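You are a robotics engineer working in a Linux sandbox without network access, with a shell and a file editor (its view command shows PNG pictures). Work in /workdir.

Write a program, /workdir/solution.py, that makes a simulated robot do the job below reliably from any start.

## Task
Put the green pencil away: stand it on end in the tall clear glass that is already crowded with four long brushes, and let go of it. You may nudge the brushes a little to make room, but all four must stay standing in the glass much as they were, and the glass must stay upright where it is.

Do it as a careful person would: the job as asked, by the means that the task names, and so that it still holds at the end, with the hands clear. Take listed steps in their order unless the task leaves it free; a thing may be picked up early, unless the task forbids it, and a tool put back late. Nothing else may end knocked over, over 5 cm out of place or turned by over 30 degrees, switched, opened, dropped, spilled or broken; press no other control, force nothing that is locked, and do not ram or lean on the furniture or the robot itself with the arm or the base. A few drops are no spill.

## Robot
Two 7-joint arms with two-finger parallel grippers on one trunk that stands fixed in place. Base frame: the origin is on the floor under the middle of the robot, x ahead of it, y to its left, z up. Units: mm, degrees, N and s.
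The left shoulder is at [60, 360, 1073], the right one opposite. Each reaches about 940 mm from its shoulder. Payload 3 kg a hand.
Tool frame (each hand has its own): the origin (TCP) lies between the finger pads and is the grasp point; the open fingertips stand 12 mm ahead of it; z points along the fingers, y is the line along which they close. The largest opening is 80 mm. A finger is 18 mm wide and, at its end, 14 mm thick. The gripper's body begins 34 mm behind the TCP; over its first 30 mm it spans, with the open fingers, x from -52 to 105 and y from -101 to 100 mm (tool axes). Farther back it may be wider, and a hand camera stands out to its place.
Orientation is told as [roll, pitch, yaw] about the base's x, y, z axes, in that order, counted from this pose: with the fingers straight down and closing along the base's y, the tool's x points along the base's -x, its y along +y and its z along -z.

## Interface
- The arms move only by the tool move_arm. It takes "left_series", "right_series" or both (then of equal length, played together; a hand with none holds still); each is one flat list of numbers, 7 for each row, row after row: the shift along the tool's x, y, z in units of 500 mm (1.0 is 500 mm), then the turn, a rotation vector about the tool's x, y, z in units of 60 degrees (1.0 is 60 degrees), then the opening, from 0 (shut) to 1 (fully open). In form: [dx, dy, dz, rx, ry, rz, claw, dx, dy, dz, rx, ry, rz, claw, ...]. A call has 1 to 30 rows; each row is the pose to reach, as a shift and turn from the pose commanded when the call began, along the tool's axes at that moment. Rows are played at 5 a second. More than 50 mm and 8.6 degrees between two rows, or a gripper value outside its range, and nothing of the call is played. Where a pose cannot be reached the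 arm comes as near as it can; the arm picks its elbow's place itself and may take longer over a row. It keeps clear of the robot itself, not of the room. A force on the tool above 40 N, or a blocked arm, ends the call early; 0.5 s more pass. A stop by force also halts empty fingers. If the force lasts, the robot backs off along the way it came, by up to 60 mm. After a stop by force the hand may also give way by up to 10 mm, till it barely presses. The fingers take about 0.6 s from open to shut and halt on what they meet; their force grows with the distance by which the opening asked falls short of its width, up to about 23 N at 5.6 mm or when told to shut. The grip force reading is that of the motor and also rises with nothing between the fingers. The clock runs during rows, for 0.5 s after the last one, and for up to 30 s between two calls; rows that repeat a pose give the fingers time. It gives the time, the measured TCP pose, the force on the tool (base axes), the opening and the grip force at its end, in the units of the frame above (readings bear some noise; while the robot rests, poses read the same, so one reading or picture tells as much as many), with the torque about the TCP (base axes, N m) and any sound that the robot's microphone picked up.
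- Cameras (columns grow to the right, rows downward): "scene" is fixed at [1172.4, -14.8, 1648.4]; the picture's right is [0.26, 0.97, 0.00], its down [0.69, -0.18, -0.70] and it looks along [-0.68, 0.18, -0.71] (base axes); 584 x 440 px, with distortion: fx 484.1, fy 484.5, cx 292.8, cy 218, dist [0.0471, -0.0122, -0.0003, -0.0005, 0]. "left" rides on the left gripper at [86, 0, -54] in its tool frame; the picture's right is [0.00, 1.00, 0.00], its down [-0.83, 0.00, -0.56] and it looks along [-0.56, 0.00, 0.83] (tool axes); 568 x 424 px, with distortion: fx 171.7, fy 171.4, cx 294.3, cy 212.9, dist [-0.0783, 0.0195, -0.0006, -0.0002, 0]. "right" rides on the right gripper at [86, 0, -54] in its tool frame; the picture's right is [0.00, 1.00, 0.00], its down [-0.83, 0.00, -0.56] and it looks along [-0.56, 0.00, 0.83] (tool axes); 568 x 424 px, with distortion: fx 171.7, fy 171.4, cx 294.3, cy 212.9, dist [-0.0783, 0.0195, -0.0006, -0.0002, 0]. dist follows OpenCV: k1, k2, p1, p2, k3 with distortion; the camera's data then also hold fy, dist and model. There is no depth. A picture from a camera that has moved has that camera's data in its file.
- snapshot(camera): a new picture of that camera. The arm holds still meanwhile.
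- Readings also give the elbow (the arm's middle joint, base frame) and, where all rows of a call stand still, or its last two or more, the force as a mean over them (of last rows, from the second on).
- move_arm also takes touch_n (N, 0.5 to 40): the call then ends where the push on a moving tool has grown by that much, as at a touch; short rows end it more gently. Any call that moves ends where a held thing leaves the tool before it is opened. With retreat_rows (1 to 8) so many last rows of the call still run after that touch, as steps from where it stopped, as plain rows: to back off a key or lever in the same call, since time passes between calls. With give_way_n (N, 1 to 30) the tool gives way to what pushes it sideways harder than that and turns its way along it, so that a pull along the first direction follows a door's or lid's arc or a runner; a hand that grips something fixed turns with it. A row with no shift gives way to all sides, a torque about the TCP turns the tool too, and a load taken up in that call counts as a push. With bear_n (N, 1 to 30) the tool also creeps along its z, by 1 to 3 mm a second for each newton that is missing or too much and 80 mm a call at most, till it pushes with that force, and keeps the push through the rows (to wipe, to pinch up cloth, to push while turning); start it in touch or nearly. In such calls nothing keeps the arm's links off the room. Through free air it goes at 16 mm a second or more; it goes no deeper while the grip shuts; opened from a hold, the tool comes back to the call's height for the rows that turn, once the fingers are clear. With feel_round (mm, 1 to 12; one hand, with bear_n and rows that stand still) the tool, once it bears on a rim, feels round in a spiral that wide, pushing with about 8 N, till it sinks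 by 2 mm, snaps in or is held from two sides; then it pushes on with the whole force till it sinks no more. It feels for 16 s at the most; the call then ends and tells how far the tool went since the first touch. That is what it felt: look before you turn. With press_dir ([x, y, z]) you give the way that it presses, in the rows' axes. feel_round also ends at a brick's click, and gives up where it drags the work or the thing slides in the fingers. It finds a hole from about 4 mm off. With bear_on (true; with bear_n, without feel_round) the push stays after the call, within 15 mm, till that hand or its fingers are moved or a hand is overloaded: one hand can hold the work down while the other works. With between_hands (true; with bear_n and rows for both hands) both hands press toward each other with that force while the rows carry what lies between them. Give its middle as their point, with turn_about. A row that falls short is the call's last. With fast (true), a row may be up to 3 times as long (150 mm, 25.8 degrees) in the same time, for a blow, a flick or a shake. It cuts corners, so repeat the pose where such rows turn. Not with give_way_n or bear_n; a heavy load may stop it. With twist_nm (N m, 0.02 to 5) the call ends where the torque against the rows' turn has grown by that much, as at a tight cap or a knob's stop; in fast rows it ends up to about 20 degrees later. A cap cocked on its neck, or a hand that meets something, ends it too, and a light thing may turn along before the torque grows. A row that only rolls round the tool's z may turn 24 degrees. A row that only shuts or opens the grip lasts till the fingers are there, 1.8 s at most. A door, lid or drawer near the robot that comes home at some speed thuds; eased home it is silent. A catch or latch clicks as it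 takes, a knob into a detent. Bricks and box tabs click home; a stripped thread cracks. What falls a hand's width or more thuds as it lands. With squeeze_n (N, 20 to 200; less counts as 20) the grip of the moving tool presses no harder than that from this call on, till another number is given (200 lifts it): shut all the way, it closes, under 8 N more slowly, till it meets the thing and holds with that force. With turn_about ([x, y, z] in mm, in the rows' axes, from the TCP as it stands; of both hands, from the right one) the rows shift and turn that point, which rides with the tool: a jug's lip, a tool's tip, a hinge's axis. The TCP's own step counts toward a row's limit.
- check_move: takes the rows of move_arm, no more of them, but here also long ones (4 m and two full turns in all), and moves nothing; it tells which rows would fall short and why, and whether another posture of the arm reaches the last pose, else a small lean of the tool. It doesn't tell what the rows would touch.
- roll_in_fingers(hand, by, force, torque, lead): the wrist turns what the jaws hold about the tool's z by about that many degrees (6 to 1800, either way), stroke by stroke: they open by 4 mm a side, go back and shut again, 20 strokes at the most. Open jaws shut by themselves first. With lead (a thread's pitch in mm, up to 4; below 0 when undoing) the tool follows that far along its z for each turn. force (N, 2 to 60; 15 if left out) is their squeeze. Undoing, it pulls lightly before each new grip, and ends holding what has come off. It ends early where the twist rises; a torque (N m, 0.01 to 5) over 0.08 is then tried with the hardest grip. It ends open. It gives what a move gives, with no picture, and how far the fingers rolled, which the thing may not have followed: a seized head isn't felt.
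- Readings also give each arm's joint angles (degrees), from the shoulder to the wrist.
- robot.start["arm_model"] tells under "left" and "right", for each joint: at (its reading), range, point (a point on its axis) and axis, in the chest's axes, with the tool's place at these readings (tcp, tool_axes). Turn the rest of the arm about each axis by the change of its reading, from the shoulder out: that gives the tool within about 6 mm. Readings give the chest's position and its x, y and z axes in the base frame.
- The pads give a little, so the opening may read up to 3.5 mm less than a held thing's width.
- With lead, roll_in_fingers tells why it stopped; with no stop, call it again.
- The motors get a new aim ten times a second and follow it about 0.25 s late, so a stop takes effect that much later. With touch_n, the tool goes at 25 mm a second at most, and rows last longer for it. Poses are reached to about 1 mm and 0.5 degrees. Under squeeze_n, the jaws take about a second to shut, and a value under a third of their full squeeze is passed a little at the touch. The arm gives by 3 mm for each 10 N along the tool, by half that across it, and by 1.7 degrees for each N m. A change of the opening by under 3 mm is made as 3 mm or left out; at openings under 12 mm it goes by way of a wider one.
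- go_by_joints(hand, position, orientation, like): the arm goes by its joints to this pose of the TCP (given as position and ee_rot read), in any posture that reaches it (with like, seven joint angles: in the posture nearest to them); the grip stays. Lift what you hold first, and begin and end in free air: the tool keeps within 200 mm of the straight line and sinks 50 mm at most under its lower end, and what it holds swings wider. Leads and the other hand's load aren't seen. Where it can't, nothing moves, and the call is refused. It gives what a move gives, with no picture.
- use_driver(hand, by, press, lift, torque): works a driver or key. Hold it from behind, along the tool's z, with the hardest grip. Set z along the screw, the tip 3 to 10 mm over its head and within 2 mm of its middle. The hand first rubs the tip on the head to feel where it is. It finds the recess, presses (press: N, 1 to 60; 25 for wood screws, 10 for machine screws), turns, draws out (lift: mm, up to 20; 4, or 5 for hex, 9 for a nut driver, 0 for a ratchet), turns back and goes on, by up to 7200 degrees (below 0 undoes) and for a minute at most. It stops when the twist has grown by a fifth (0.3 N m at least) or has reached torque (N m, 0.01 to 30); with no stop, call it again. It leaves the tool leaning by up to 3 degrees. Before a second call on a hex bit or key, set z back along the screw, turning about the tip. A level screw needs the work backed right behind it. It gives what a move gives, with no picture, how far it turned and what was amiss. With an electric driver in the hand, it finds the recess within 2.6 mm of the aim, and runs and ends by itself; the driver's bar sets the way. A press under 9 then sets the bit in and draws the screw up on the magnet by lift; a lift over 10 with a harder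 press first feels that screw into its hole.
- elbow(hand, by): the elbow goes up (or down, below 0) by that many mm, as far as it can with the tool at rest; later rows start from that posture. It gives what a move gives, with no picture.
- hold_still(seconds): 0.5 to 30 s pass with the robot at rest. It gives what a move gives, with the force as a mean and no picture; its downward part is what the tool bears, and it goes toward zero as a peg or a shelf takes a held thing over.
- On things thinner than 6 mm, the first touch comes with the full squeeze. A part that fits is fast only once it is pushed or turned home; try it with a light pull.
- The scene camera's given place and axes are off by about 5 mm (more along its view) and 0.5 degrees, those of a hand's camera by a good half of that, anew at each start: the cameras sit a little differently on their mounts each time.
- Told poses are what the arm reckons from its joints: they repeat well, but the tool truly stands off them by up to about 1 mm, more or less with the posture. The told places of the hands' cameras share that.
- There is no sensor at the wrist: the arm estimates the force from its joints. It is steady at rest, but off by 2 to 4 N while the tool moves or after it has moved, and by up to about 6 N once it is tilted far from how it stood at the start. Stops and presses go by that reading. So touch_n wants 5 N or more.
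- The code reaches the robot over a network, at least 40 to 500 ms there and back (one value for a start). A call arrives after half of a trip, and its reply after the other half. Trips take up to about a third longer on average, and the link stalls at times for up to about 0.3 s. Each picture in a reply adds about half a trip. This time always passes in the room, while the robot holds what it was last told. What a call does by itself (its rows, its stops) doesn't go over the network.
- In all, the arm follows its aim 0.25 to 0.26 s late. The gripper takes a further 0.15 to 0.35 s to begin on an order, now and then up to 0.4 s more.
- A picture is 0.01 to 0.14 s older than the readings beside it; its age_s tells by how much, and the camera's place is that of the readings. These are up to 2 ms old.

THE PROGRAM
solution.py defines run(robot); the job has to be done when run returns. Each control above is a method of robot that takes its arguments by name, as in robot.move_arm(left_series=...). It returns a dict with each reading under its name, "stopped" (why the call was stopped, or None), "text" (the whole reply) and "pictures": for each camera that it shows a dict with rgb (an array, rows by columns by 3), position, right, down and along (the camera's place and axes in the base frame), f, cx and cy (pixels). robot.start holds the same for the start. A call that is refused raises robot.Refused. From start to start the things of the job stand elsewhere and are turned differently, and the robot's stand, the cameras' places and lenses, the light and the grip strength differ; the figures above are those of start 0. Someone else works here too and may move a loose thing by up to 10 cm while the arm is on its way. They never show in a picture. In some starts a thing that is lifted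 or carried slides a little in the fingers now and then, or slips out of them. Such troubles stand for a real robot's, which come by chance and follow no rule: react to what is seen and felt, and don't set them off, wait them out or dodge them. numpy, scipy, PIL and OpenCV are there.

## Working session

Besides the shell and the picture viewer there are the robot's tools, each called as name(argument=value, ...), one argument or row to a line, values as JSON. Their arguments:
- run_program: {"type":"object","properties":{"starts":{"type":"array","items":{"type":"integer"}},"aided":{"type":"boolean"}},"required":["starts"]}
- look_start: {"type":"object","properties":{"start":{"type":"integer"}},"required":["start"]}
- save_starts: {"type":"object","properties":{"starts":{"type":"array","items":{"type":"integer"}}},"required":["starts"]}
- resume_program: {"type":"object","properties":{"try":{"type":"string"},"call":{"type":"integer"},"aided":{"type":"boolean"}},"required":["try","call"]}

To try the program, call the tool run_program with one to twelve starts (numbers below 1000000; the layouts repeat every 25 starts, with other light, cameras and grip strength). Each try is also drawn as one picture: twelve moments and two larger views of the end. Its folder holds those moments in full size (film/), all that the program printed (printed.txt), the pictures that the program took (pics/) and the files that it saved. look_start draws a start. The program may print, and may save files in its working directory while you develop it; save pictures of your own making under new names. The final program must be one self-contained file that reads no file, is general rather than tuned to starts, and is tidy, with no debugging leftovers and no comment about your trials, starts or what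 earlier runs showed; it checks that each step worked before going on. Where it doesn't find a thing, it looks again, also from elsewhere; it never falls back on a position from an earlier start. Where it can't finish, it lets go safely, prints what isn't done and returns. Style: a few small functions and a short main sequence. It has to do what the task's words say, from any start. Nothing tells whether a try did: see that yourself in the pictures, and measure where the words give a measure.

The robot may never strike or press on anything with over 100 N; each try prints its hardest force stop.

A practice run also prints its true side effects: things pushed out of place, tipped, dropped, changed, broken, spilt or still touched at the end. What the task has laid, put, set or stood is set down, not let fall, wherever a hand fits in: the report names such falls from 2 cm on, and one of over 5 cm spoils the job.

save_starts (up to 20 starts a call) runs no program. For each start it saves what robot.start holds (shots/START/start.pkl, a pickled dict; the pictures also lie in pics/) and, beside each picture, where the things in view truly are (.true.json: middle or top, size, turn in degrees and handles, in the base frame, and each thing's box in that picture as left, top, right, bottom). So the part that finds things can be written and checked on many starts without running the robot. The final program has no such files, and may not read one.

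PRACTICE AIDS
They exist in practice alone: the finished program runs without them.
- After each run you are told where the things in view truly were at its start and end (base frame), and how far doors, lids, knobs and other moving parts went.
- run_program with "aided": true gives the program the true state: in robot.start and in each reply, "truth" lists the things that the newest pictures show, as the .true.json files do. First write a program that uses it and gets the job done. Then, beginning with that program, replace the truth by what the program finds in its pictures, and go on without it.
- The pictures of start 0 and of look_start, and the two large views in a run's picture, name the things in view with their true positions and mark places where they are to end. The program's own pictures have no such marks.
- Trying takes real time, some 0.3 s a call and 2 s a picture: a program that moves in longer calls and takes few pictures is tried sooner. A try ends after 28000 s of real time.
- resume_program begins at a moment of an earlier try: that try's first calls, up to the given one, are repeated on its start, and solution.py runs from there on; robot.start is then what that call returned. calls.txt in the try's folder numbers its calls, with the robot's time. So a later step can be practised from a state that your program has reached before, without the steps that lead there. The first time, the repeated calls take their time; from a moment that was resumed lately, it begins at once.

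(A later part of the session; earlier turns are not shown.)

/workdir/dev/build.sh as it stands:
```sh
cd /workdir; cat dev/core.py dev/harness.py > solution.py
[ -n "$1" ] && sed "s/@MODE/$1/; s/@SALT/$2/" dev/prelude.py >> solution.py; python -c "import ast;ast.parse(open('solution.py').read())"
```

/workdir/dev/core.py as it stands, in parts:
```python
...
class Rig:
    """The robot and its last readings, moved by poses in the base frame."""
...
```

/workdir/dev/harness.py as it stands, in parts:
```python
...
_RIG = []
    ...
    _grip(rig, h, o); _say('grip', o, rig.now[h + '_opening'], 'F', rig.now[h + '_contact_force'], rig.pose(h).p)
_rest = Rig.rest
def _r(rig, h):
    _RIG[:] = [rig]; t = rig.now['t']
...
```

resume_program(
  try="020_start62",
  call=24,
  aided=true,
)

```text
start 62: the program crashed; ended at 68 s after 1 calls; force stops 0; side effects: none; picture: runs/022_start62/film.png
truly, at the start (base frame, mm): pencil middle [740.0, -20.0, 804.0], turned -9.0 degrees; tall glass middle [782.0, -84.0, 875.0], turned -2.0 degrees; art brush middle [802.0, -78.0, 926.0], turned 16.0 degrees; art brush middle [796.0, -68.0, 926.0], turned 48.0 degrees; art brush middle [780.0, -62.0, 926.0], turned 96.0 degrees; art brush middle [769.0, -69.0, 924.0], turned 92.0 degrees
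truly, at the end (base frame, mm): pencil middle [833.0, -49.0, 804.0], turned -9.0 degrees; tall glass middle [782.0, -84.0, 875.0], turned -2.0 degrees; art brush middle [802.0, -78.0, 926.0], turned 16.0 degrees; art brush middle [796.0, -68.0, 926.0], turned 48.0 degrees; art brush middle [780.0, -62.0, 926.0], turned 96.0 degrees; art brush middle [769.0, -69.0, 924.0], turned 92.0 degrees
Traceback (most recent call last):
  File "solution.py", line 851, in run
    try: _run(_Proxy(robot))
         ~~~~^^^^^^^^^^^^^^^
  File "solution.py", line 775, in run
    print(put_pencil_away(rig))
          ~~~~~~~~~~~~~~~^^^^^
  File "solution.py", line 753, in put_pencil_away
    scene = rig.look('scene')
  File "solution.py", line 544, in look
    return self.robot.snapshot(camera=camera)['pictures'][camera]
           ~~~~~~~~~~~~~~~~~~~^^^^^^^^^^^^^^^
  File "solution.py", line 797, in snapshot
    o = s.r.snapshot(camera=camera); s.truth = o.get('truth'); rig = _RIG[0]
                                                                     ~~~~^^^
IndexError: list index out of range
```

```bash
cd /workdir; python - <<'EOF'
h=open('dev/harness.py').read()
h=h.replace("_rest = Rig.rest\n","_init = Rig.__init__\ndef _i(rig, robot): _init(rig, robot); _RIG[:] = [rig]\nRig.__init__ = _i\n_rest = Rig.rest\n")
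open('dev/harness.py','w').write(h)
EOF
sh dev/build.sh
```

```text
(no output)
```

resume_program(
  try="020_start62",
  call=24,
  aided=true,
)

```text
start 62: the program ran to its end; ended at 512 s after 159 calls; force stops 0; side effects: none; picture: runs/023_start62/film.png
truly, at the start (base frame, mm): pencil middle [740.0, -20.0, 804.0], turned -9.0 degrees; tall glass middle [782.0, -84.0, 875.0], turned -2.0 degrees; art brush middle [802.0, -78.0, 926.0], turned 16.0 degrees; art brush middle [796.0, -68.0, 926.0], turned 48.0 degrees; art brush middle [780.0, -62.0, 926.0], turned 96.0 degrees; art brush middle [769.0, -69.0, 924.0], turned 92.0 degrees
truly, at the end (base frame, mm): pencil middle [790.0, -101.0, 900.0], turned 103.0 degrees; tall glass middle [782.0, -84.0, 875.0], turned -2.0 degrees; art brush middle [802.0, -78.0, 926.0], turned 16.0 degrees; art brush middle [796.0, -68.0, 926.0], turned 48.0 degrees; art brush middle [780.0, -62.0, 926.0], turned 96.0 degrees; art brush middle [769.0, -69.0, 924.0], turned 92.0 degrees
find_glass [780.8 -84.7] n4 err [-1.2 -0.7] [0.3s]
find_pencil [826.5 -51.5] -9 err -6.0 -3.5 -0.0 [5.9s]
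see_bench 670.0 [0.1s]
choose_plan DRAG left slant 22 at [786. -10.] n1 to [752.  24.] way -45 checks 1 [2.6s]
find_glass [780.7 -84.8] n4 err [-1.3 -0.8] [0.3s]
find_pencil [825.3 -18.6] 6 err -2.6 1.7 0.2 [6.0s]
see_bench 670.0 [0.1s]
choose_plan DRAG left slant -42 at [843.  -2.] n1 to [819.  39.] way -60 checks 5 [4.4s]
find_glass [780.7 -84.8] n4 err [-1.3 -0.8] [0.3s]
find_pencil [811.   30.2] -0 err 0.0 0.2 -0.0 [4.3s]
see_bench 670.0 [0.1s]
choose_plan RELAY right slant -42 at [733.  30.] n7 to [ 745. -295.] way -45 checks 3 [1.4s]
find_glass [780.7 -84.8] n4 err [-1.3 -0.8] [0.3s]
find_pencil [ 798.  -350.7] -45 err -0.2 -1.2 -0.4 [4.3s]
see_bench 670.0 [0.1s]
choose_plan DIRECT right slant 20 at [ 747. -299.] n6 to [ 790. -107.] way 73 checks 1 [0.6s]
see_sag -0.35232236002666 inhand [-0.6 -0.   1. ] sag 0.4 [0.1s]
find_glass [780.3 -84.8] n4 err [-1.7 -0.8] [0.3s]
Done: the pencil stands in the glass, and the brushes are as they were.
```

```bash
cd /workdir; grep -n "reach_down\|^drag\|lower\|rise\|GLASS" runs/023_start62/trace.txt | cut -c1-230 | head -24
```

```text
21:reach_down left [ 769.3   11.  1130.6] err [1.6 2.1 0.6] [ 19  34   8  68   3  58 -20] F [-0.9, 0.3, 0.5] open 79.9 t 144.2  
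22:reach_down left [788.7 -10.8 833.3] err [ 2.5 -1.2  0.8] [ 20  58   8  71   2  30 -23] F [-0.7, -0.1, 1.2] open 79.9 t 157.2  
23:lower left [787.3 -10.8 822. ] err [ 1.1 -1.2 15.5] [ 20  59   8  71   2  29 -23] F [-0.7, -0.4, 1.4] open 79.9 t 159.2  stopped in row 6 (left hand): the force on the tool changed by as much as was asked; the commanded pose no
24:lower left [786.9 -10.5 821.8] err [ 0.7 -0.9 15.3] [ 20  59   9  72   2  29 -23] F [-0.7, 0.1, 2.0] open 79.9 t 160.8  stopped in row 3 (left hand): the force on the tool changed by as much as was asked; the commanded pose now
25:drag left [754.7  22.2 814.8] err [ 1.7 -1.2 -7. ] [ 17  52  10  87   3  21 -25] F [1.8, -4.5, 5.2] open 79.9 t 163.6  
26:rise left [ 734.4   41.2 1125.6] err [-1.4  0.2 -4.4] [ 14  24  12  85   4  51 -22] F [-0.2, -0.7, -0.1] open 79.9 t 166.2  
52:reach_down left [ 820.2   39.  1132. ] err [1.  0.6 2. ] [ 22  36  -4  69  40  47 119] F [-2.4, 1.8, 0.6] open 79.9 t 252.2  
53:reach_down left [843.5  -2.4 832.4] err [ 0.9 -0.2 -0.5] [ 22  68   3  57  48  30 105] F [-2.8, 1.0, 1.3] open 79.9 t 265.9  
54:lower left [843.1  -3.  820.2] err [ 0.5 -0.8 13.3] [ 21  69   4  55  48  29 105] F [-0.4, -0.3, 1.4] open 79.9 t 267.9  stopped in row 6 (left hand): the force on the tool changed by as much as was asked; the commanded pose no
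55:lower left [843.   -1.7 815.1] err [0.4 0.5 8.2] [ 21  70   4  55  48  29 104] F [-1.5, -1.0, 2.1] open 79.9 t 269.8  stopped in row 5 (left hand): the force on the tool changed by as much as was asked; the commanded pose now l
56:drag left [819.1  38.9 815.5] err [ 0.1 -1.   0.4] [16 61  9 71 53 25 94] F [-1.2, -2.3, 4.9] open 79.9 t 272.6  
57:rise left [ 793.4   78.8 1128.6] err [-2.3 -1.  -1.4] [ 16  28   1  83  41  44 114] F [-1.8, 1.0, 1.6] open 79.9 t 275.4  
77:reach_down right [ 686.    30.2 1130.9] err [-0.2 -0.1  0.9] [  27   17    8   98  -44   36 -116] F [-1.1, -2.4, -2.9] open 28.1 t 339.7  
78:reach_down right [734.   29.5 832.7] err [ 1.  -0.7 -0.2] [ 32  50  -3  86 -71  18 -85] F [-2.5, 0.0, -2.7] open 28.1 t 353.4  
79:lower right [732.8  30.4 815.1] err [-0.2  0.2  8.2] [ 33  52  -5  85 -73  17 -82] F [-2.0, -2.9, -1.3] open 28.1 t 355.8  stopped in row 8 (right hand): the force on the tool changed by as much as was asked; the commanded pose
83:lower right [ 745.1 -294.   815.4] err [0.3 0.8 8.5] [ 17  41 -10 103 -71  29 -61] F [0.3, -0.9, -3.0] open 6.8 t 368.9  inhand [0.  0.7 0.6] sag -0.3 stopped in row 9 (right hand): the force on the tool changed by as much as w
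85:rise right [ 711.1 -262.1 1130. ] err [ 0.1 -0.7  0. ] [ 17   8  -2 108 -48  52 -93] F [-0.6, -0.9, -2.7] open 23.8 t 373.6  
104:reach_down right [ 731.5 -283.1 1129.7] err [ 0.8 -0.7 -0.3] [  5  15   6  94 -20  61  65] F [-0.9, -0.3, -2.5] open 28.1 t 438.1  
105:reach_down right [ 747.3 -299.3  832.1] err [-0.2  0.1 -0.3] [  7  39  -1 102 -31  30  78] F [-0.3, -0.5, -1.9] open 28.1 t 451.0  
106:lower right [ 747.1 -299.2  814.7] err [-0.4  0.2  8.3] [  7  41   0 102 -32  29  79] F [-0.1, -0.5, -1.6] open 28.1 t 453.5  stopped in row 8 (right hand): the force on the tool changed by as much as was asked; the commanded 
115:lower right [ 789.4 -106.9  972.5] err [-0.1 -0.1  9.4] [-12  43  29  90  75  46  60] F [-0.3, -2.4, -3.3] open 6.5 t 479.6  inhand [-0.8  0.5  0. ] sag -0.3 stopped in row 7 (right hand): the force on the tool changed by as m
```

View /workdir/runs/023_start62/film.png

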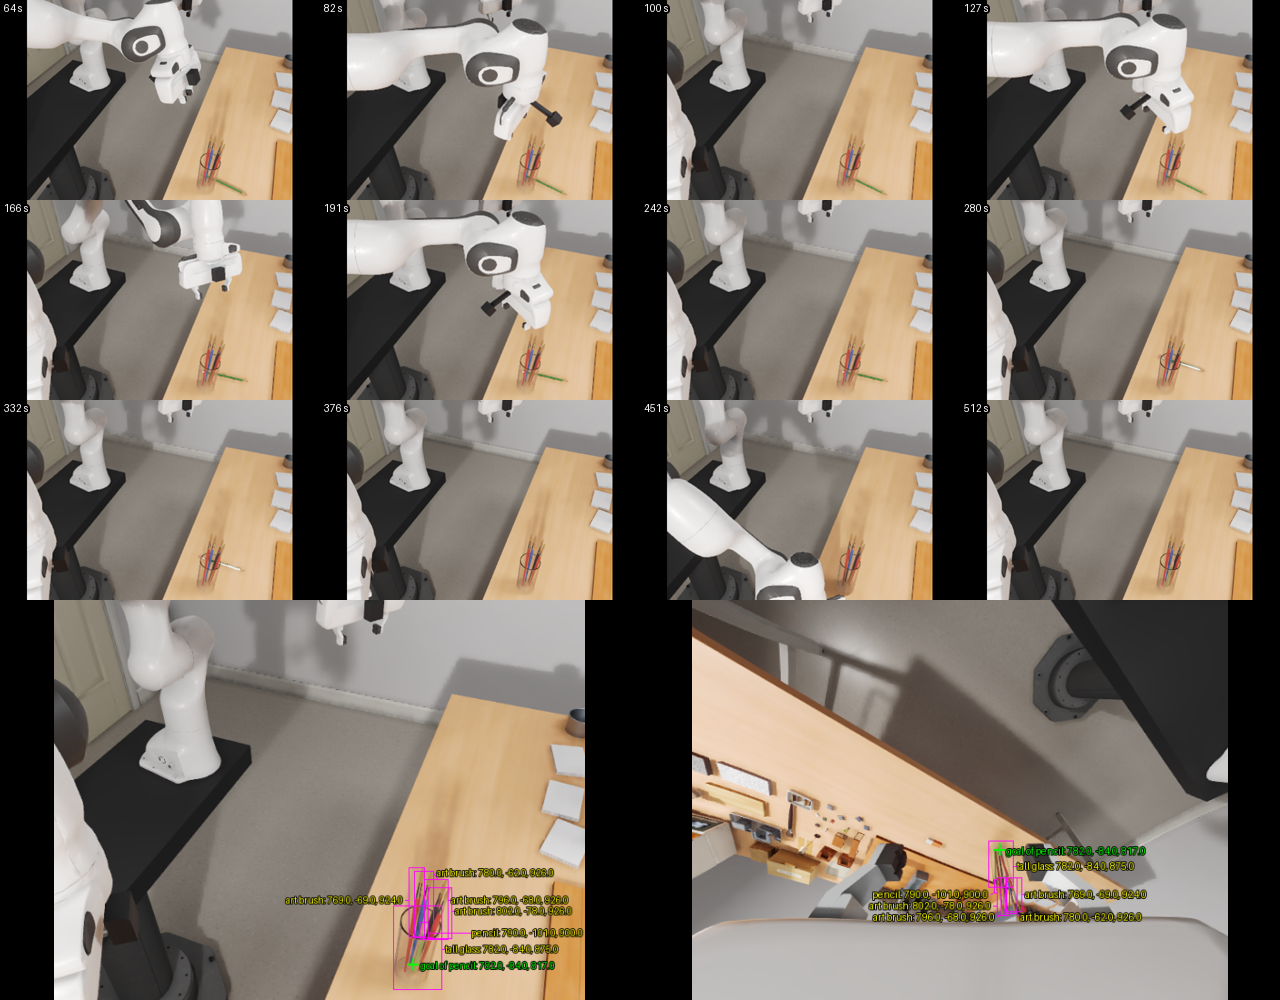

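```bash
cd /workdir; sh dev/build.sh far 2
```

```text
(no output)
```

run_program(
  starts=[77,80,85,88],
  aided=true,
)

```text
start 77: the program ran to its end; ended at 243 s after 88 calls; force stops 0; side effects: none; picture: runs/024_start77/film.png
truly, at the start (base frame, mm): pencil middle [811.0, -169.0, 804.0], turned -84.0 degrees; tall glass middle [770.0, 231.0, 875.0], turned -22.0 degrees; art brush middle [791.0, 229.0, 926.0], turned -3.0 degrees; art brush middle [789.0, 241.0, 926.0], turned 28.0 degrees; art brush middle [775.0, 252.0, 926.0], turned 76.0 degrees; art brush middle [763.0, 249.0, 924.0], turned 73.0 degrees; eraser middle [729.0, -300.0, 806.0], turned -90.0 degrees
truly, at the end (base frame, mm): pencil middle [828.0, -216.0, 804.0], turned -110.0 degrees; tall glass middle [770.0, 231.0, 875.0], turned -22.0 degrees; art brush middle [791.0, 229.0, 926.0], turned -3.0 degrees; art brush middle [789.0, 241.0, 926.0], turned 28.0 degrees; art brush middle [775.0, 252.0, 926.0], turned 76.0 degrees; art brush middle [763.0, 249.0, 924.0], turned 73.0 degrees; eraser middle [729.0, -300.0, 806.0], turned -90.0 degrees
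find_glass [770.3 232. ] n4 err [0.3 1. ] [0.3s]
find_pencil [ 811.6 -169.1] -84 err 0.2 0.6 -0.3 [2.2s]
see_bench 720.0 [0.1s]
PRELUDE to [ 896.5 -220.2] 249 slant -42
find_glass [770.  231.8] n4 err [0.  0.8] [0.3s]
find_pencil [ 898.2 -221.1] -111 err 0.0 0.3 -0.5 [2.3s]
see_bench 720.0 [0.1s]
PRELUDE drag right slant -33 by [-48.   0.] rel -69 spot 128
find_glass [770.3 231.8] n4 err [0.3 0.8] [0.3s]
find_pencil [ 841.7 -215.6] -111 err 1.0 -1.0 0.4 [2.3s]
see_bench 720.0 [0.1s]
PRELUDE drag right slant 12 by [-48.   0.] rel -69 spot 128
find_glass [770.3 231.8] n4 err [0.3 0.8] [0.3s]
find_pencil [ 826.2 -216.7] -110 err 1.2 -1.4 -0.3 [2.3s]
see_bench 720.0 [0.1s]
Not done: no safe way was found to take the pencil to the glass.

start 80: the program ran to its end; ended at 340 s after 112 calls; force stops 0; side effects: none; picture: runs/024_start80/film.png
truly, at the start (base frame, mm): pencil middle [698.0, 35.0, 804.0], turned 155.0 degrees; tall glass middle [762.0, -93.0, 875.0], turned 46.0 degrees; art brush middle [771.0, -74.0, 926.0], turned 64.0 degrees; art brush middle [760.0, -72.0, 926.0], turned 96.0 degrees; art brush middle [744.0, -80.0, 926.0], turned 144.0 degrees; art brush middle [742.0, -93.0, 924.0], turned 140.0 degrees
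truly, at the end (base frame, mm): pencil middle [803.0, -243.0, 804.0], turned -110.0 degrees; tall glass middle [762.0, -93.0, 875.0], turned 46.0 degrees; art brush middle [771.0, -74.0, 926.0], turned 64.0 degrees; art brush middle [760.0, -72.0, 926.0], turned 96.0 degrees; art brush middle [744.0, -80.0, 926.0], turned 144.0 degrees; art brush middle [742.0, -93.0, 924.0], turned 140.0 degrees
find_glass [762.5 -93.2] n4 err [ 0.5 -0.2] [0.3s]
find_pencil [698.4  34.4] 155 err -0.6 0.3 0.4 [2.2s]
see_bench 620.0 [0.1s]
PRELUDE to [ 896.5 -220.2] 249 slant -42
find_glass [762.5 -93.3] n4 err [ 0.5 -0.3] [0.3s]
find_pencil [ 898.2 -218.9] -112 err -1.1 -0.3 0.2 [4.5s]
see_bench 620.0 [0.1s]
PRELUDE drag right slant -33 by [-48.   0.] rel -68 spot 128
find_glass [762.7 -93. ] n4 err [0.7 0. ] [0.3s]
find_pencil [ 847.  -219.5] -110 err 0.1 1.1 -0.4 [4.7s]
see_bench 620.0 [0.1s]
PRELUDE drag right slant 22 by [-41.6 -24. ] rel -40 spot 112
find_glass [762.3 -93. ] n4 err [0.3 0. ] [0.3s]
find_pencil [ 803.9 -243.3] -110 err 0.0 0.9 -0.1 [4.6s]
see_bench 620.0 [0.1s]
Not done: no safe way was found to take the pencil to the glass.

start 85: the program ran to its end; ended at 238 s after 87 calls; force stops 0; side effects: none; picture: runs/024_start85/film.png
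truly, at the start (base frame, mm): pencil middle [745.0, -168.0, 804.0], turned 118.0 degrees; tall glass middle [808.0, 255.0, 875.0], turned -105.0 degrees; art brush middle [809.0, 234.0, 926.0], turned -87.0 degrees; art brush middle [820.0, 237.0, 926.0], turned -56.0 degrees; art brush middle [830.0, 252.0, 926.0], turned -8.0 degrees; art brush middle [826.0, 264.0, 924.0], turned -11.0 degrees
truly, at the end (base frame, mm): pencil middle [804.0, 124.0, 804.0], turned 34.0 degrees; tall glass middle [808.0, 255.0, 875.0], turned -105.0 degrees; art brush middle [809.0, 234.0, 926.0], turned -87.0 degrees; art brush middle [820.0, 237.0, 926.0], turned -56.0 degrees; art brush middle [830.0, 252.0, 926.0], turned -8.0 degrees; art brush middle [826.0, 264.0, 924.0], turned -11.0 degrees
find_glass [807.7 255.5] n4 err [-0.3  0.5] [0.3s]
find_pencil [ 744.5 -166.9] 118 err 1.2 -0.1 0.2 [2.2s]
see_bench 715.0 [0.1s]
PRELUDE to [891.5  98.7] 34 slant -33
find_glass [807.5 255.3] n4 err [-0.5  0.3] [0.3s]
find_pencil [890.8  95.3] 34 err -0.8 -2.7 -0.4 [2.3s]
see_bench 715.0 [0.1s]
PRELUDE drag left slant -42 by [-46.4  12.4] rel 131 spot 28
find_glass [807.5 255.3] n4 err [-0.5  0.3] [0.3s]
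find_pencil [833.9 133.8] 34 err 1.8 -2.6 -0.3 [2.3s]
see_bench 715.0 [0.1s]
PRELUDE drag left slant -42 by [-41.6 -24. ] rel 176 spot 88
find_glass [807.7 255.3] n4 err [-0.3  0.3] [0.3s]
find_pencil [802.5 123.2] 33 err -1.7 0.1 -0.6 [2.3s]
see_bench 715.0 [0.1s]
Not done: no safe way was found to take the pencil to the glass.

start 88: the program ran to its end; ended at 287 s after 108 calls; force stops 0; side effects: none; picture: runs/024_start88/film.png
truly, at the start (base frame, mm): pencil middle [779.0, 81.0, 804.0], turned -48.0 degrees; tall glass middle [741.0, 231.0, 875.0], turned 65.0 degrees; art brush middle [744.0, 252.0, 926.0], turned 84.0 degrees; art brush middle [732.0, 250.0, 926.0], turned 115.0 degrees; art brush middle [720.0, 237.0, 926.0], turned 163.0 degrees; art brush middle [722.0, 225.0, 924.0], turned 160.0 degrees
truly, at the end (base frame, mm): pencil middle [761.0, 1.0, 804.0], turned -12.0 degrees; tall glass middle [741.0, 231.0, 875.0], turned 65.0 degrees; art brush middle [744.0, 252.0, 926.0], turned 84.0 degrees; art brush middle [732.0, 250.0, 926.0], turned 115.0 degrees; art brush middle [720.0, 237.0, 926.0], turned 163.0 degrees; art brush middle [722.0, 225.0, 924.0], turned 160.0 degrees
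find_glass [742.3 231.7] n4 err [1.3 0.7] [0.3s]
find_pencil [781.7  80.5] -48 err 2.2 1.7 -0.4 [2.2s]
see_bench 670.0 [0.1s]
PRELUDE to [849.6  47.6] 318 slant 12
Trying again: the fingers did not shut on the pencil
find_glass [742.  231.5] n4 err [1.  0.5] [0.3s]
find_pencil [774.9  28.5] -51 err 1.6 1.1 -0.2 [2.3s]
see_bench 670.0 [0.1s]
PRELUDE to [848.3  -2.1] 349 slant 0
find_glass [742.3 231.7] n4 err [1.3 0.7] [0.3s]
find_pencil [849.5  -2. ] -11 err 3.4 0.7 0.3 [2.3s]
see_bench 670.0 [0.1s]
PRELUDE drag right slant -33 by [-48.   0.] rel -169 spot 100
find_glass [742.5 231.5] n4 err [1.5 0.5] [0.3s]
find_pencil [806.3  -0.6] -11 err 3.4 0.0 -0.3 [2.3s]
see_bench 670.0 [0.1s]
PRELUDE drag left slant -42 by [-48.   0.] rel -169 spot 100
find_glass [742.  231.5] n4 err [1.  0.5] [0.3s]
find_pencil [763.2   0.5] -12 err 2.3 0.0 -0.1 [2.4s]
see_bench 670.0 [0.1s]
Not done: no safe way was found to take the pencil to the glass.
```

```bash
cd /workdir; sh dev/build.sh near 5
```

```text
(no output)
```

run_program(
  starts=[79,84,86,89],
  aided=true,
)

```text
start 79: the program ran to its end; ended at 440 s after 167 calls; force stops 0; side effects: none; picture: runs/025_start79/film.png
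truly, at the start (base frame, mm): pencil middle [766.0, -39.0, 804.0], turned -124.0 degrees; tall glass middle [772.0, 92.0, 875.0], turned 114.0 degrees; art brush middle [758.0, 107.0, 926.0], turned 133.0 degrees; art brush middle [751.0, 98.0, 926.0], turned 164.0 degrees; art brush middle [753.0, 80.0, 926.0], turned -148.0 degrees; art brush middle [764.0, 73.0, 924.0], turned -151.0 degrees
truly, at the end (base frame, mm): pencil middle [784.0, 106.0, 900.0], turned -124.0 degrees; tall glass middle [772.0, 92.0, 875.0], turned 114.0 degrees; art brush middle [758.0, 107.0, 926.0], turned 133.0 degrees; art brush middle [751.0, 98.0, 926.0], turned 164.0 degrees; art brush middle [753.0, 80.0, 926.0], turned -148.0 degrees; art brush middle [764.0, 73.0, 924.0], turned -151.0 degrees
truly, parts that move: engraver emergency stop slides from 0 (shut) to 6 (open) mm: 0 at the start, 0 to 0 on the way, 0 at the end
find_glass [772.2  94.3] n4 err [0.2 2.3] [0.4s]
find_pencil [765.9 -38.7] -124 err -0.2 -0.3 0.2 [2.3s]
see_bench 670.0 [0.1s]
PRELUDE to [828.5  42. ] 243 slant 22
Trying again: the fingers did not shut on the pencil
find_glass [772.2  94.3] n4 err [0.2 2.3] [0.3s]
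find_pencil [831.2  -1.2] -125 err -0.7 -0.3 0.2 [2.4s]
see_bench 670.0 [0.1s]
PRELUDE to [828.5  42. ] 243 slant 22
find_glass [772.2  94.2] n4 err [0.2 2.2] [0.3s]
find_pencil [830.5  42.5] -117 err -2.4 1.6 -0.2 [2.4s]
see_bench 670.0 [0.1s]
PRELUDE drag right slant 22 by [-12.4 -46.4] rel 12 spot 157
find_glass [772.2  94.3] n4 err [0.2 2.3] [0.3s]
find_pencil [821.2  12.4] -121 err -3.0 -1.5 0.0 [2.4s]
see_bench 670.0 [0.1s]
PRELUDE drag right slant -42 by [-24.  -41.6] rel 1 spot 114
find_glass [772.2  94.2] n4 err [0.2 2.2] [0.3s]
find_pencil [798.9 -27.3] -122 err -0.6 -0.5 0.5 [2.2s]
see_bench 670.0 [0.1s]
choose_plan RELAY right slant 22 at [799. -27.] n3 to [ 750. -100.] way 105 checks 7 [0.9s]
find_glass [772.3  94.3] n4 err [0.3 2.3] [0.3s]
find_pencil [750.4 -99.8] -75 err -0.1 0.5 -0.0 [2.4s]
see_bench 670.0 [0.1s]
choose_plan DIRECT left slant 0 at [732. -30.] n6 to [788. 111.] way -96 checks 1 [0.6s]
see_sag 0.008656475025982796 inhand [2.  0.4 1.2] sag 1.2 [0.2s]
find_glass [772.2  94. ] n4 err [0.2 2. ] [0.3s]
Done: the pencil stands in the glass, and the brushes are as they were.

start 84: the program ran to its end; ended at 333 s after 115 calls; force stops 0; side effects: none; picture: runs/025_start84/film.png
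truly, at the start (base frame, mm): pencil middle [791.0, -58.0, 804.0], turned -89.0 degrees; tall glass middle [707.0, -29.0, 875.0], turned 51.0 degrees; art brush middle [715.0, -10.0, 926.0], turned 69.0 degrees; art brush middle [703.0, -8.0, 926.0], turned 100.0 degrees; art brush middle [688.0, -17.0, 926.0], turned 148.0 degrees; art brush middle [687.0, -30.0, 924.0], turned 145.0 degrees; eraser middle [800.0, -280.0, 806.0], turned -90.0 degrees
truly, at the end (base frame, mm): pencil middle [719.0, -42.0, 899.0], turned 113.0 degrees; tall glass middle [707.0, -29.0, 875.0], turned 51.0 degrees; art brush middle [715.0, -9.0, 926.0], turned 69.0 degrees; art brush middle [703.0, -8.0, 926.0], turned 100.0 degrees; art brush middle [688.0, -17.0, 926.0], turned 148.0 degrees; art brush middle [687.0, -30.0, 924.0], turned 145.0 degrees
find_glass [707.2 -28.7] n4 err [0.2 0.3] [0.3s]
find_pencil [791.6 -57.7] -89 err -0.3 0.6 0.2 [2.3s]
see_bench 670.0 [0.1s]
PRELUDE to [757.9 -74.8] 31 slant -33
find_glass [707.2 -28.3] n4 err [0.2 0.7] [0.3s]
find_pencil [758.9 -73.5] 31 err 2.5 0.3 -0.4 [2.4s]
see_bench 670.0 [0.1s]
PRELUDE drag right slant 22 by [-24.  -41.6] rel -151 spot 35
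find_glass [707.2 -28.5] n4 err [0.2 0.5] [0.3s]
find_pencil [ 733.2 -106.5] 30 err 1.3 -0.2 -0.1 [2.3s]
see_bench 670.0 [0.1s]
PRELUDE drag right slant -42 by [-24.  -41.6] rel -150 spot 88
find_glass [707.3 -28.5] n4 err [0.3 0.5] [0.3s]
find_pencil [ 711.9 -140.7] 29 err 0.9 -0.1 0.1 [2.3s]
see_bench 670.0 [0.1s]
choose_plan DIRECT right slant 0 at [ 649. -176.] n6 to [721. -45.] way 84 checks 4 [0.6s]
see_sag 1.0766966080472191 inhand [-0.6 -0.4  3.1] sag 2.3 [0.2s]
find_glass [707.2 -28.3] n4 err [0.2 0.7] [0.3s]
Done: the pencil stands in the glass, and the brushes are as they were.

start 86: the program ran to its end; ended at 489 s after 158 calls; force stops 0; side effects: none; picture: runs/025_start86/film.png
truly, at the start (base frame, mm): pencil middle [774.0, -62.0, 804.0], turned 50.0 degrees; tall glass middle [697.0, 195.0, 875.0], turned -106.0 degrees; art brush middle [698.0, 174.0, 926.0], turned -88.0 degrees; art brush middle [709.0, 177.0, 926.0], turned -56.0 degrees; art brush middle [719.0, 192.0, 926.0], turned -8.0 degrees; art brush middle [715.0, 204.0, 924.0], turned -11.0 degrees
truly, at the end (base frame, mm): pencil middle [685.0, 181.0, 899.0], turned 68.0 degrees; tall glass middle [697.0, 195.0, 875.0], turned -106.0 degrees; art brush middle [698.0, 174.0, 926.0], turned -88.0 degrees; art brush middle [709.0, 177.0, 926.0], turned -56.0 degrees; art brush middle [719.0, 192.0, 926.0], turned -8.0 degrees; art brush middle [715.0, 204.0, 924.0], turned -12.0 degrees
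truly, parts that move: engraver emergency stop slides from 0 (shut) to 6 (open) mm: 0 at the start, 0 to 0 on the way, 0 at the end
find_glass [697.7 194. ] n4 err [ 0.7 -1. ] [0.3s]
find_pencil [773. -62.] 50 err -0.7 0.8 -0.1 [2.3s]
see_bench 620.0 [0.1s]
PRELUDE to [711.8 246.1] 3 slant 22
Trying again: the pencil has slipped out of the fingers
find_glass [697.8 193.8] n4 err [ 0.8 -1.2] [0.3s]
find_pencil [755.  -83.3] 50 err 0.5 0.5 0.7 [2.3s]
see_bench 620.0 [0.1s]
PRELUDE to [712. 246.] 3 slant 22
Trying again: the pencil has slipped out of the fingers
Trying again: stopped in row 1 (right hand): the held thing left the tool; the commanded pose is now the measured one
find_glass [697.7 194. ] n4 err [ 0.7 -1. ] [0.3s]
find_pencil [751.2 -88.5] 48 err -0.2 1.0 0.3 [2.3s]
see_bench 620.0 [0.1s]
PRELUDE to [711.8 246.1] 3 slant 22
Trying again: the pencil has slipped out of the fingers
find_glass [697.5 194.2] n4 err [ 0.5 -0.8] [0.3s]
find_pencil [ 733.7 -109.7] 48 err 1.5 1.7 -0.2 [2.4s]
see_bench 620.0 [0.1s]
PRELUDE drag left slant -42 by [-48.   0.] rel 132 spot 55
find_glass [697.7 193.8] n4 err [ 0.7 -1.2] [0.3s]
find_pencil [ 703.4 -119.2] 47 err 1.0 1.7 -0.7 [2.4s]
see_bench 620.0 [0.1s]
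PRELUDE drag left slant -33 by [-48.   0.] rel 133 spot 55
find_glass [697.8 194.2] n4 err [ 0.8 -0.8] [0.3s]
find_pencil [ 686.  -128.2] 47 err 0.6 0.6 0.1 [2.4s]
see_bench 620.0 [0.2s]
choose_plan DIRECT left slant 0 at [ 637. -181.] n5 to [680. 198.] way -78 checks 6 [0.9s]
see_sag 2.8615045526949743 inhand [1.1 0.4 4.2] sag 3.4 [0.1s]
find_glass [697.8 193.8] n4 err [ 0.8 -1.2] [0.3s]
Done: the pencil stands in the glass, and the brushes are as they were.

start 89: the program ran to its end; ended at 729 s after 287 calls; force stops 0; side effects: none; picture: runs/025_start89/film.png
truly, at the start (base frame, mm): pencil middle [818.0, 177.0, 804.0], turned 71.0 degrees; tall glass middle [684.0, 270.0, 875.0], turned -140.0 degrees; art brush middle [673.0, 252.0, 926.0], turned -121.0 degrees; art brush middle [684.0, 248.0, 926.0], turned -90.0 degrees; art brush middle [700.0, 255.0, 926.0], turned -42.0 degrees; art brush middle [704.0, 268.0, 924.0], turned -45.0 degrees
truly, at the end (base frame, mm): pencil middle [681.0, 286.0, 899.0], turned -108.0 degrees; tall glass middle [684.0, 270.0, 875.0], turned -140.0 degrees; art brush middle [673.0, 252.0, 926.0], turned -121.0 degrees; art brush middle [684.0, 248.0, 926.0], turned -90.0 degrees; art brush middle [700.0, 255.0, 926.0], turned -42.0 degrees; art brush middle [704.0, 268.0, 924.0], turned -45.0 degrees
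truly, parts that move: engraver emergency stop slides from 0 (shut) to 6 (open) mm: 0 at the start, 0 to 0 on the way, 0 at the end; engraver park button slides from 0 (shut) to 3 (open) mm: -0 at the start, -0 to -0 on the way, -0 at the end; engraver start button slides from 0 (shut) to 3 (open) mm: -0 at the start, -0 to -0 on the way, -0 at the end; engraver hood turns from 0 (shut) to 135 (open) degrees: -0 at the start, -0 to -0 on the way, -0 at the end; engraver power switch turns from -12 (shut) to 12 (open) degrees: -12 at the start, -12 to -12 on the way, -12 at the end
] [0.4s]
find_pencil [820.1 174.9] 71 err -1.3 -2.7 0.3 [2.4s]
see_bench 625.0 [0.1s]
PRELUDE to [691.6 316.5] 339 slant 12
find_glass [685.5 269.2] n4 err [ 1.5 -0.8] [0.3s]
find_pencil [695.2 317.1] -22 err 2.0 0.9 -0.4 [2.3s]
see_bench 625.0 [0.1s]
PRELUDE drag left slant 22 by [-33.9  33.9] rel 157 spot 53
find_glass [685.3 269.3] n4 err [ 1.3 -0.7] [0.3s]
find_pencil [663.5 349.9] -19 err 0.5 0.0 -0.3 [6.1s]
see_bench 620.0 [0.1s]
PRELUDE drag left slant 22 by [ 0. 48.] rel 109 spot 76
find_glass [685.2 269.3] n4 err [ 1.2 -0.7] [0.3s]
find_pencil [660.5 369.1] -17 err 0.4 0.3 0.0 [2.3s]
see_bench 620.0 [0.1s]
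choose_plan DIRECT left slant 20 at [592. 390.] n6 to [676. 287.] way -119 checks 4 [0.8s]
see_sag 2.022177740659341 inhand [-1.1 -0.  -1.8] sag -1.6 [0.2s]
Trying again: stopped (left hand): the held thing left the tool; the commanded pose is now the measured one
find_glass [685.3 269.3] n4 err [ 1.3 -0.7] [0.3s]
find_pencil [ 746.9 -105.7] 106 err 1.2 -0.3 -0.6 [4.7s]
see_bench 620.0 [0.1s]
choose_plan RELAY left slant 22 at [ 747. -106.] n7 to [725. 500.] way -105 checks 4 [2.3s]
find_glass [685.2 269.2] n4 err [ 1.2 -0.8] [0.3s]
find_pencil [725.2 498.1] 75 err -1.5 -1.6 -0.3 [2.4s]
see_bench 620.0 [0.1s]
choose_plan DIRECT left slant 0 at [706. 429.] n6 to [674. 285.] way -114 checks 1 [0.8s]
Trying again: the pencil has slipped out of the fingers
find_glass [685.2 269. ] n4 err [ 1.2 -1. ] [0.3s]
find_pencil [725.9 495.7] 75 err -0.8 -2.2 -0.3 [2.3s]
see_bench 620.0 [0.1s]
choose_plan RELAY left slant 0 at [726. 496.] n3 to [725. 500.] way 0 checks 3 [1.5s]
find_glass [685.2 269. ] n4 err [ 1.2 -1. ] [0.3s]
find_pencil [725.8 498.1] 75 err -1.3 -2.2 -0.1 [2.3s]
see_bench 625.0 [0.1s]
choose_plan DIRECT left slant 0 at [707. 429.] n6 to [674. 285.] way -114 checks 1 [0.7s]
Trying again: the pencil has slipped out of the fingers
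find_glass [685.3 269. ] n4 err [ 1.3 -1. ] [0.3s]
find_pencil [724.3 490.8] 74 err 0.4 -2.3 -0.6 [2.3s]
see_bench 620.0 [0.1s]
choose_plan RELAY left slant 0 at [724. 491.] n3 to [725. 500.] way 0 checks 3 [1.5s]
find_glass [685.2 269.2] n4 err [ 1.2 -0.8] [0.3s]
find_pencil [726.  498.3] 75 err -0.2 -2.1 -0.3 [2.3s]
see_bench 620.0 [0.1s]
choose_plan DIRECT left slant 0 at [707. 429.] n6 to [676. 289.] way -114 checks 1 [0.3s]
see_sag -0.3441129415318821 inhand [-1.7 -0.3  0.1] sag -0.0 [0.2s]
find_glass [685.2 269. ] n4 err [ 1.2 -1. ] [0.3s]
Done: the pencil stands in the glass, and the brushes are as they were.
```

```bash
cd /workdir; grep -n "check\|choose_plan\|find_pencil" runs/025_start89/trace.txt | cut -c1-260 | tail -28
```

```text
80:choose_plan DIRECT left slant 20 at [592. 390.] n6 to [676. 287.] way -119 checks 4 [0.8s]
87:check_hang right [ 530.8 -204.7 1209.9] err [ 0.6 -0.4 -0.3] [ 24 -29 -10 140  42  38 -69] F [-1.2, 0.7, 0.9] open 80.1 t 277.5  inhand [-78.9 -24.8 214.9] sag 32.0 
104:find_pencil [ 746.9 -105.7] 106 err 1.2 -0.3 -0.6 [4.7s]
107:  check 4 every row is in reach
108:  check 10 every row is in reach
109:  check 12 every row is in reach
110:  check 13 every row is in reach
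111:choose_plan RELAY left slant 22 at [ 747. -106.] n7 to [725. 500.] way -105 checks 4 [2.3s]
129:find_pencil [725.2 498.1] 75 err -1.5 -1.6 -0.3 [2.4s]
132:  check 13 every row is in reach
133:choose_plan DIRECT left slant 0 at [706. 429.] n6 to [674. 285.] way -114 checks 1 [0.8s]
148:find_pencil [725.9 495.7] 75 err -0.8 -2.2 -0.3 [2.3s]
151:  check 5 every row is in reach
152:  check 8 every row is in reach
153:  check 13 every row is in reach
154:choose_plan RELAY left slant 0 at [726. 496.] n3 to [725. 500.] way 0 checks 3 [1.5s]
172:find_pencil [725.8 498.1] 75 err -1.3 -2.2 -0.1 [2.3s]
175:  check 13 every row is in reach
176:choose_plan DIRECT left slant 0 at [707. 429.] n6 to [674. 285.] way -114 checks 1 [0.7s]
191:find_pencil [724.3 490.8] 74 err 0.4 -2.3 -0.6 [2.3s]
194:  check 5 every row is in reach
195:  check 8 every row is in reach
196:  check 13 every row is in reach
197:choose_plan RELAY left slant 0 at [724. 491.] n3 to [725. 500.] way 0 checks 3 [1.5s]
215:find_pencil [726.  498.3] 75 err -0.2 -2.1 -0.3 [2.3s]
218:  check 13 every row is in reach
219:choose_plan DIRECT left slant 0 at [707. 429.] n6 to [676. 289.] way -114 checks 1 [0.3s]
226:check_hang right [ 527.2 -207.4 1208. ] err [ 0.  -1.2 -0.2] [ 24 -30 -10 141  43  38 -69] F [-1.2, 1.3, 1.1] open 80.1 t 685.4  inhand [-86.4  -4.4 250.1] sag 52.1 
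```

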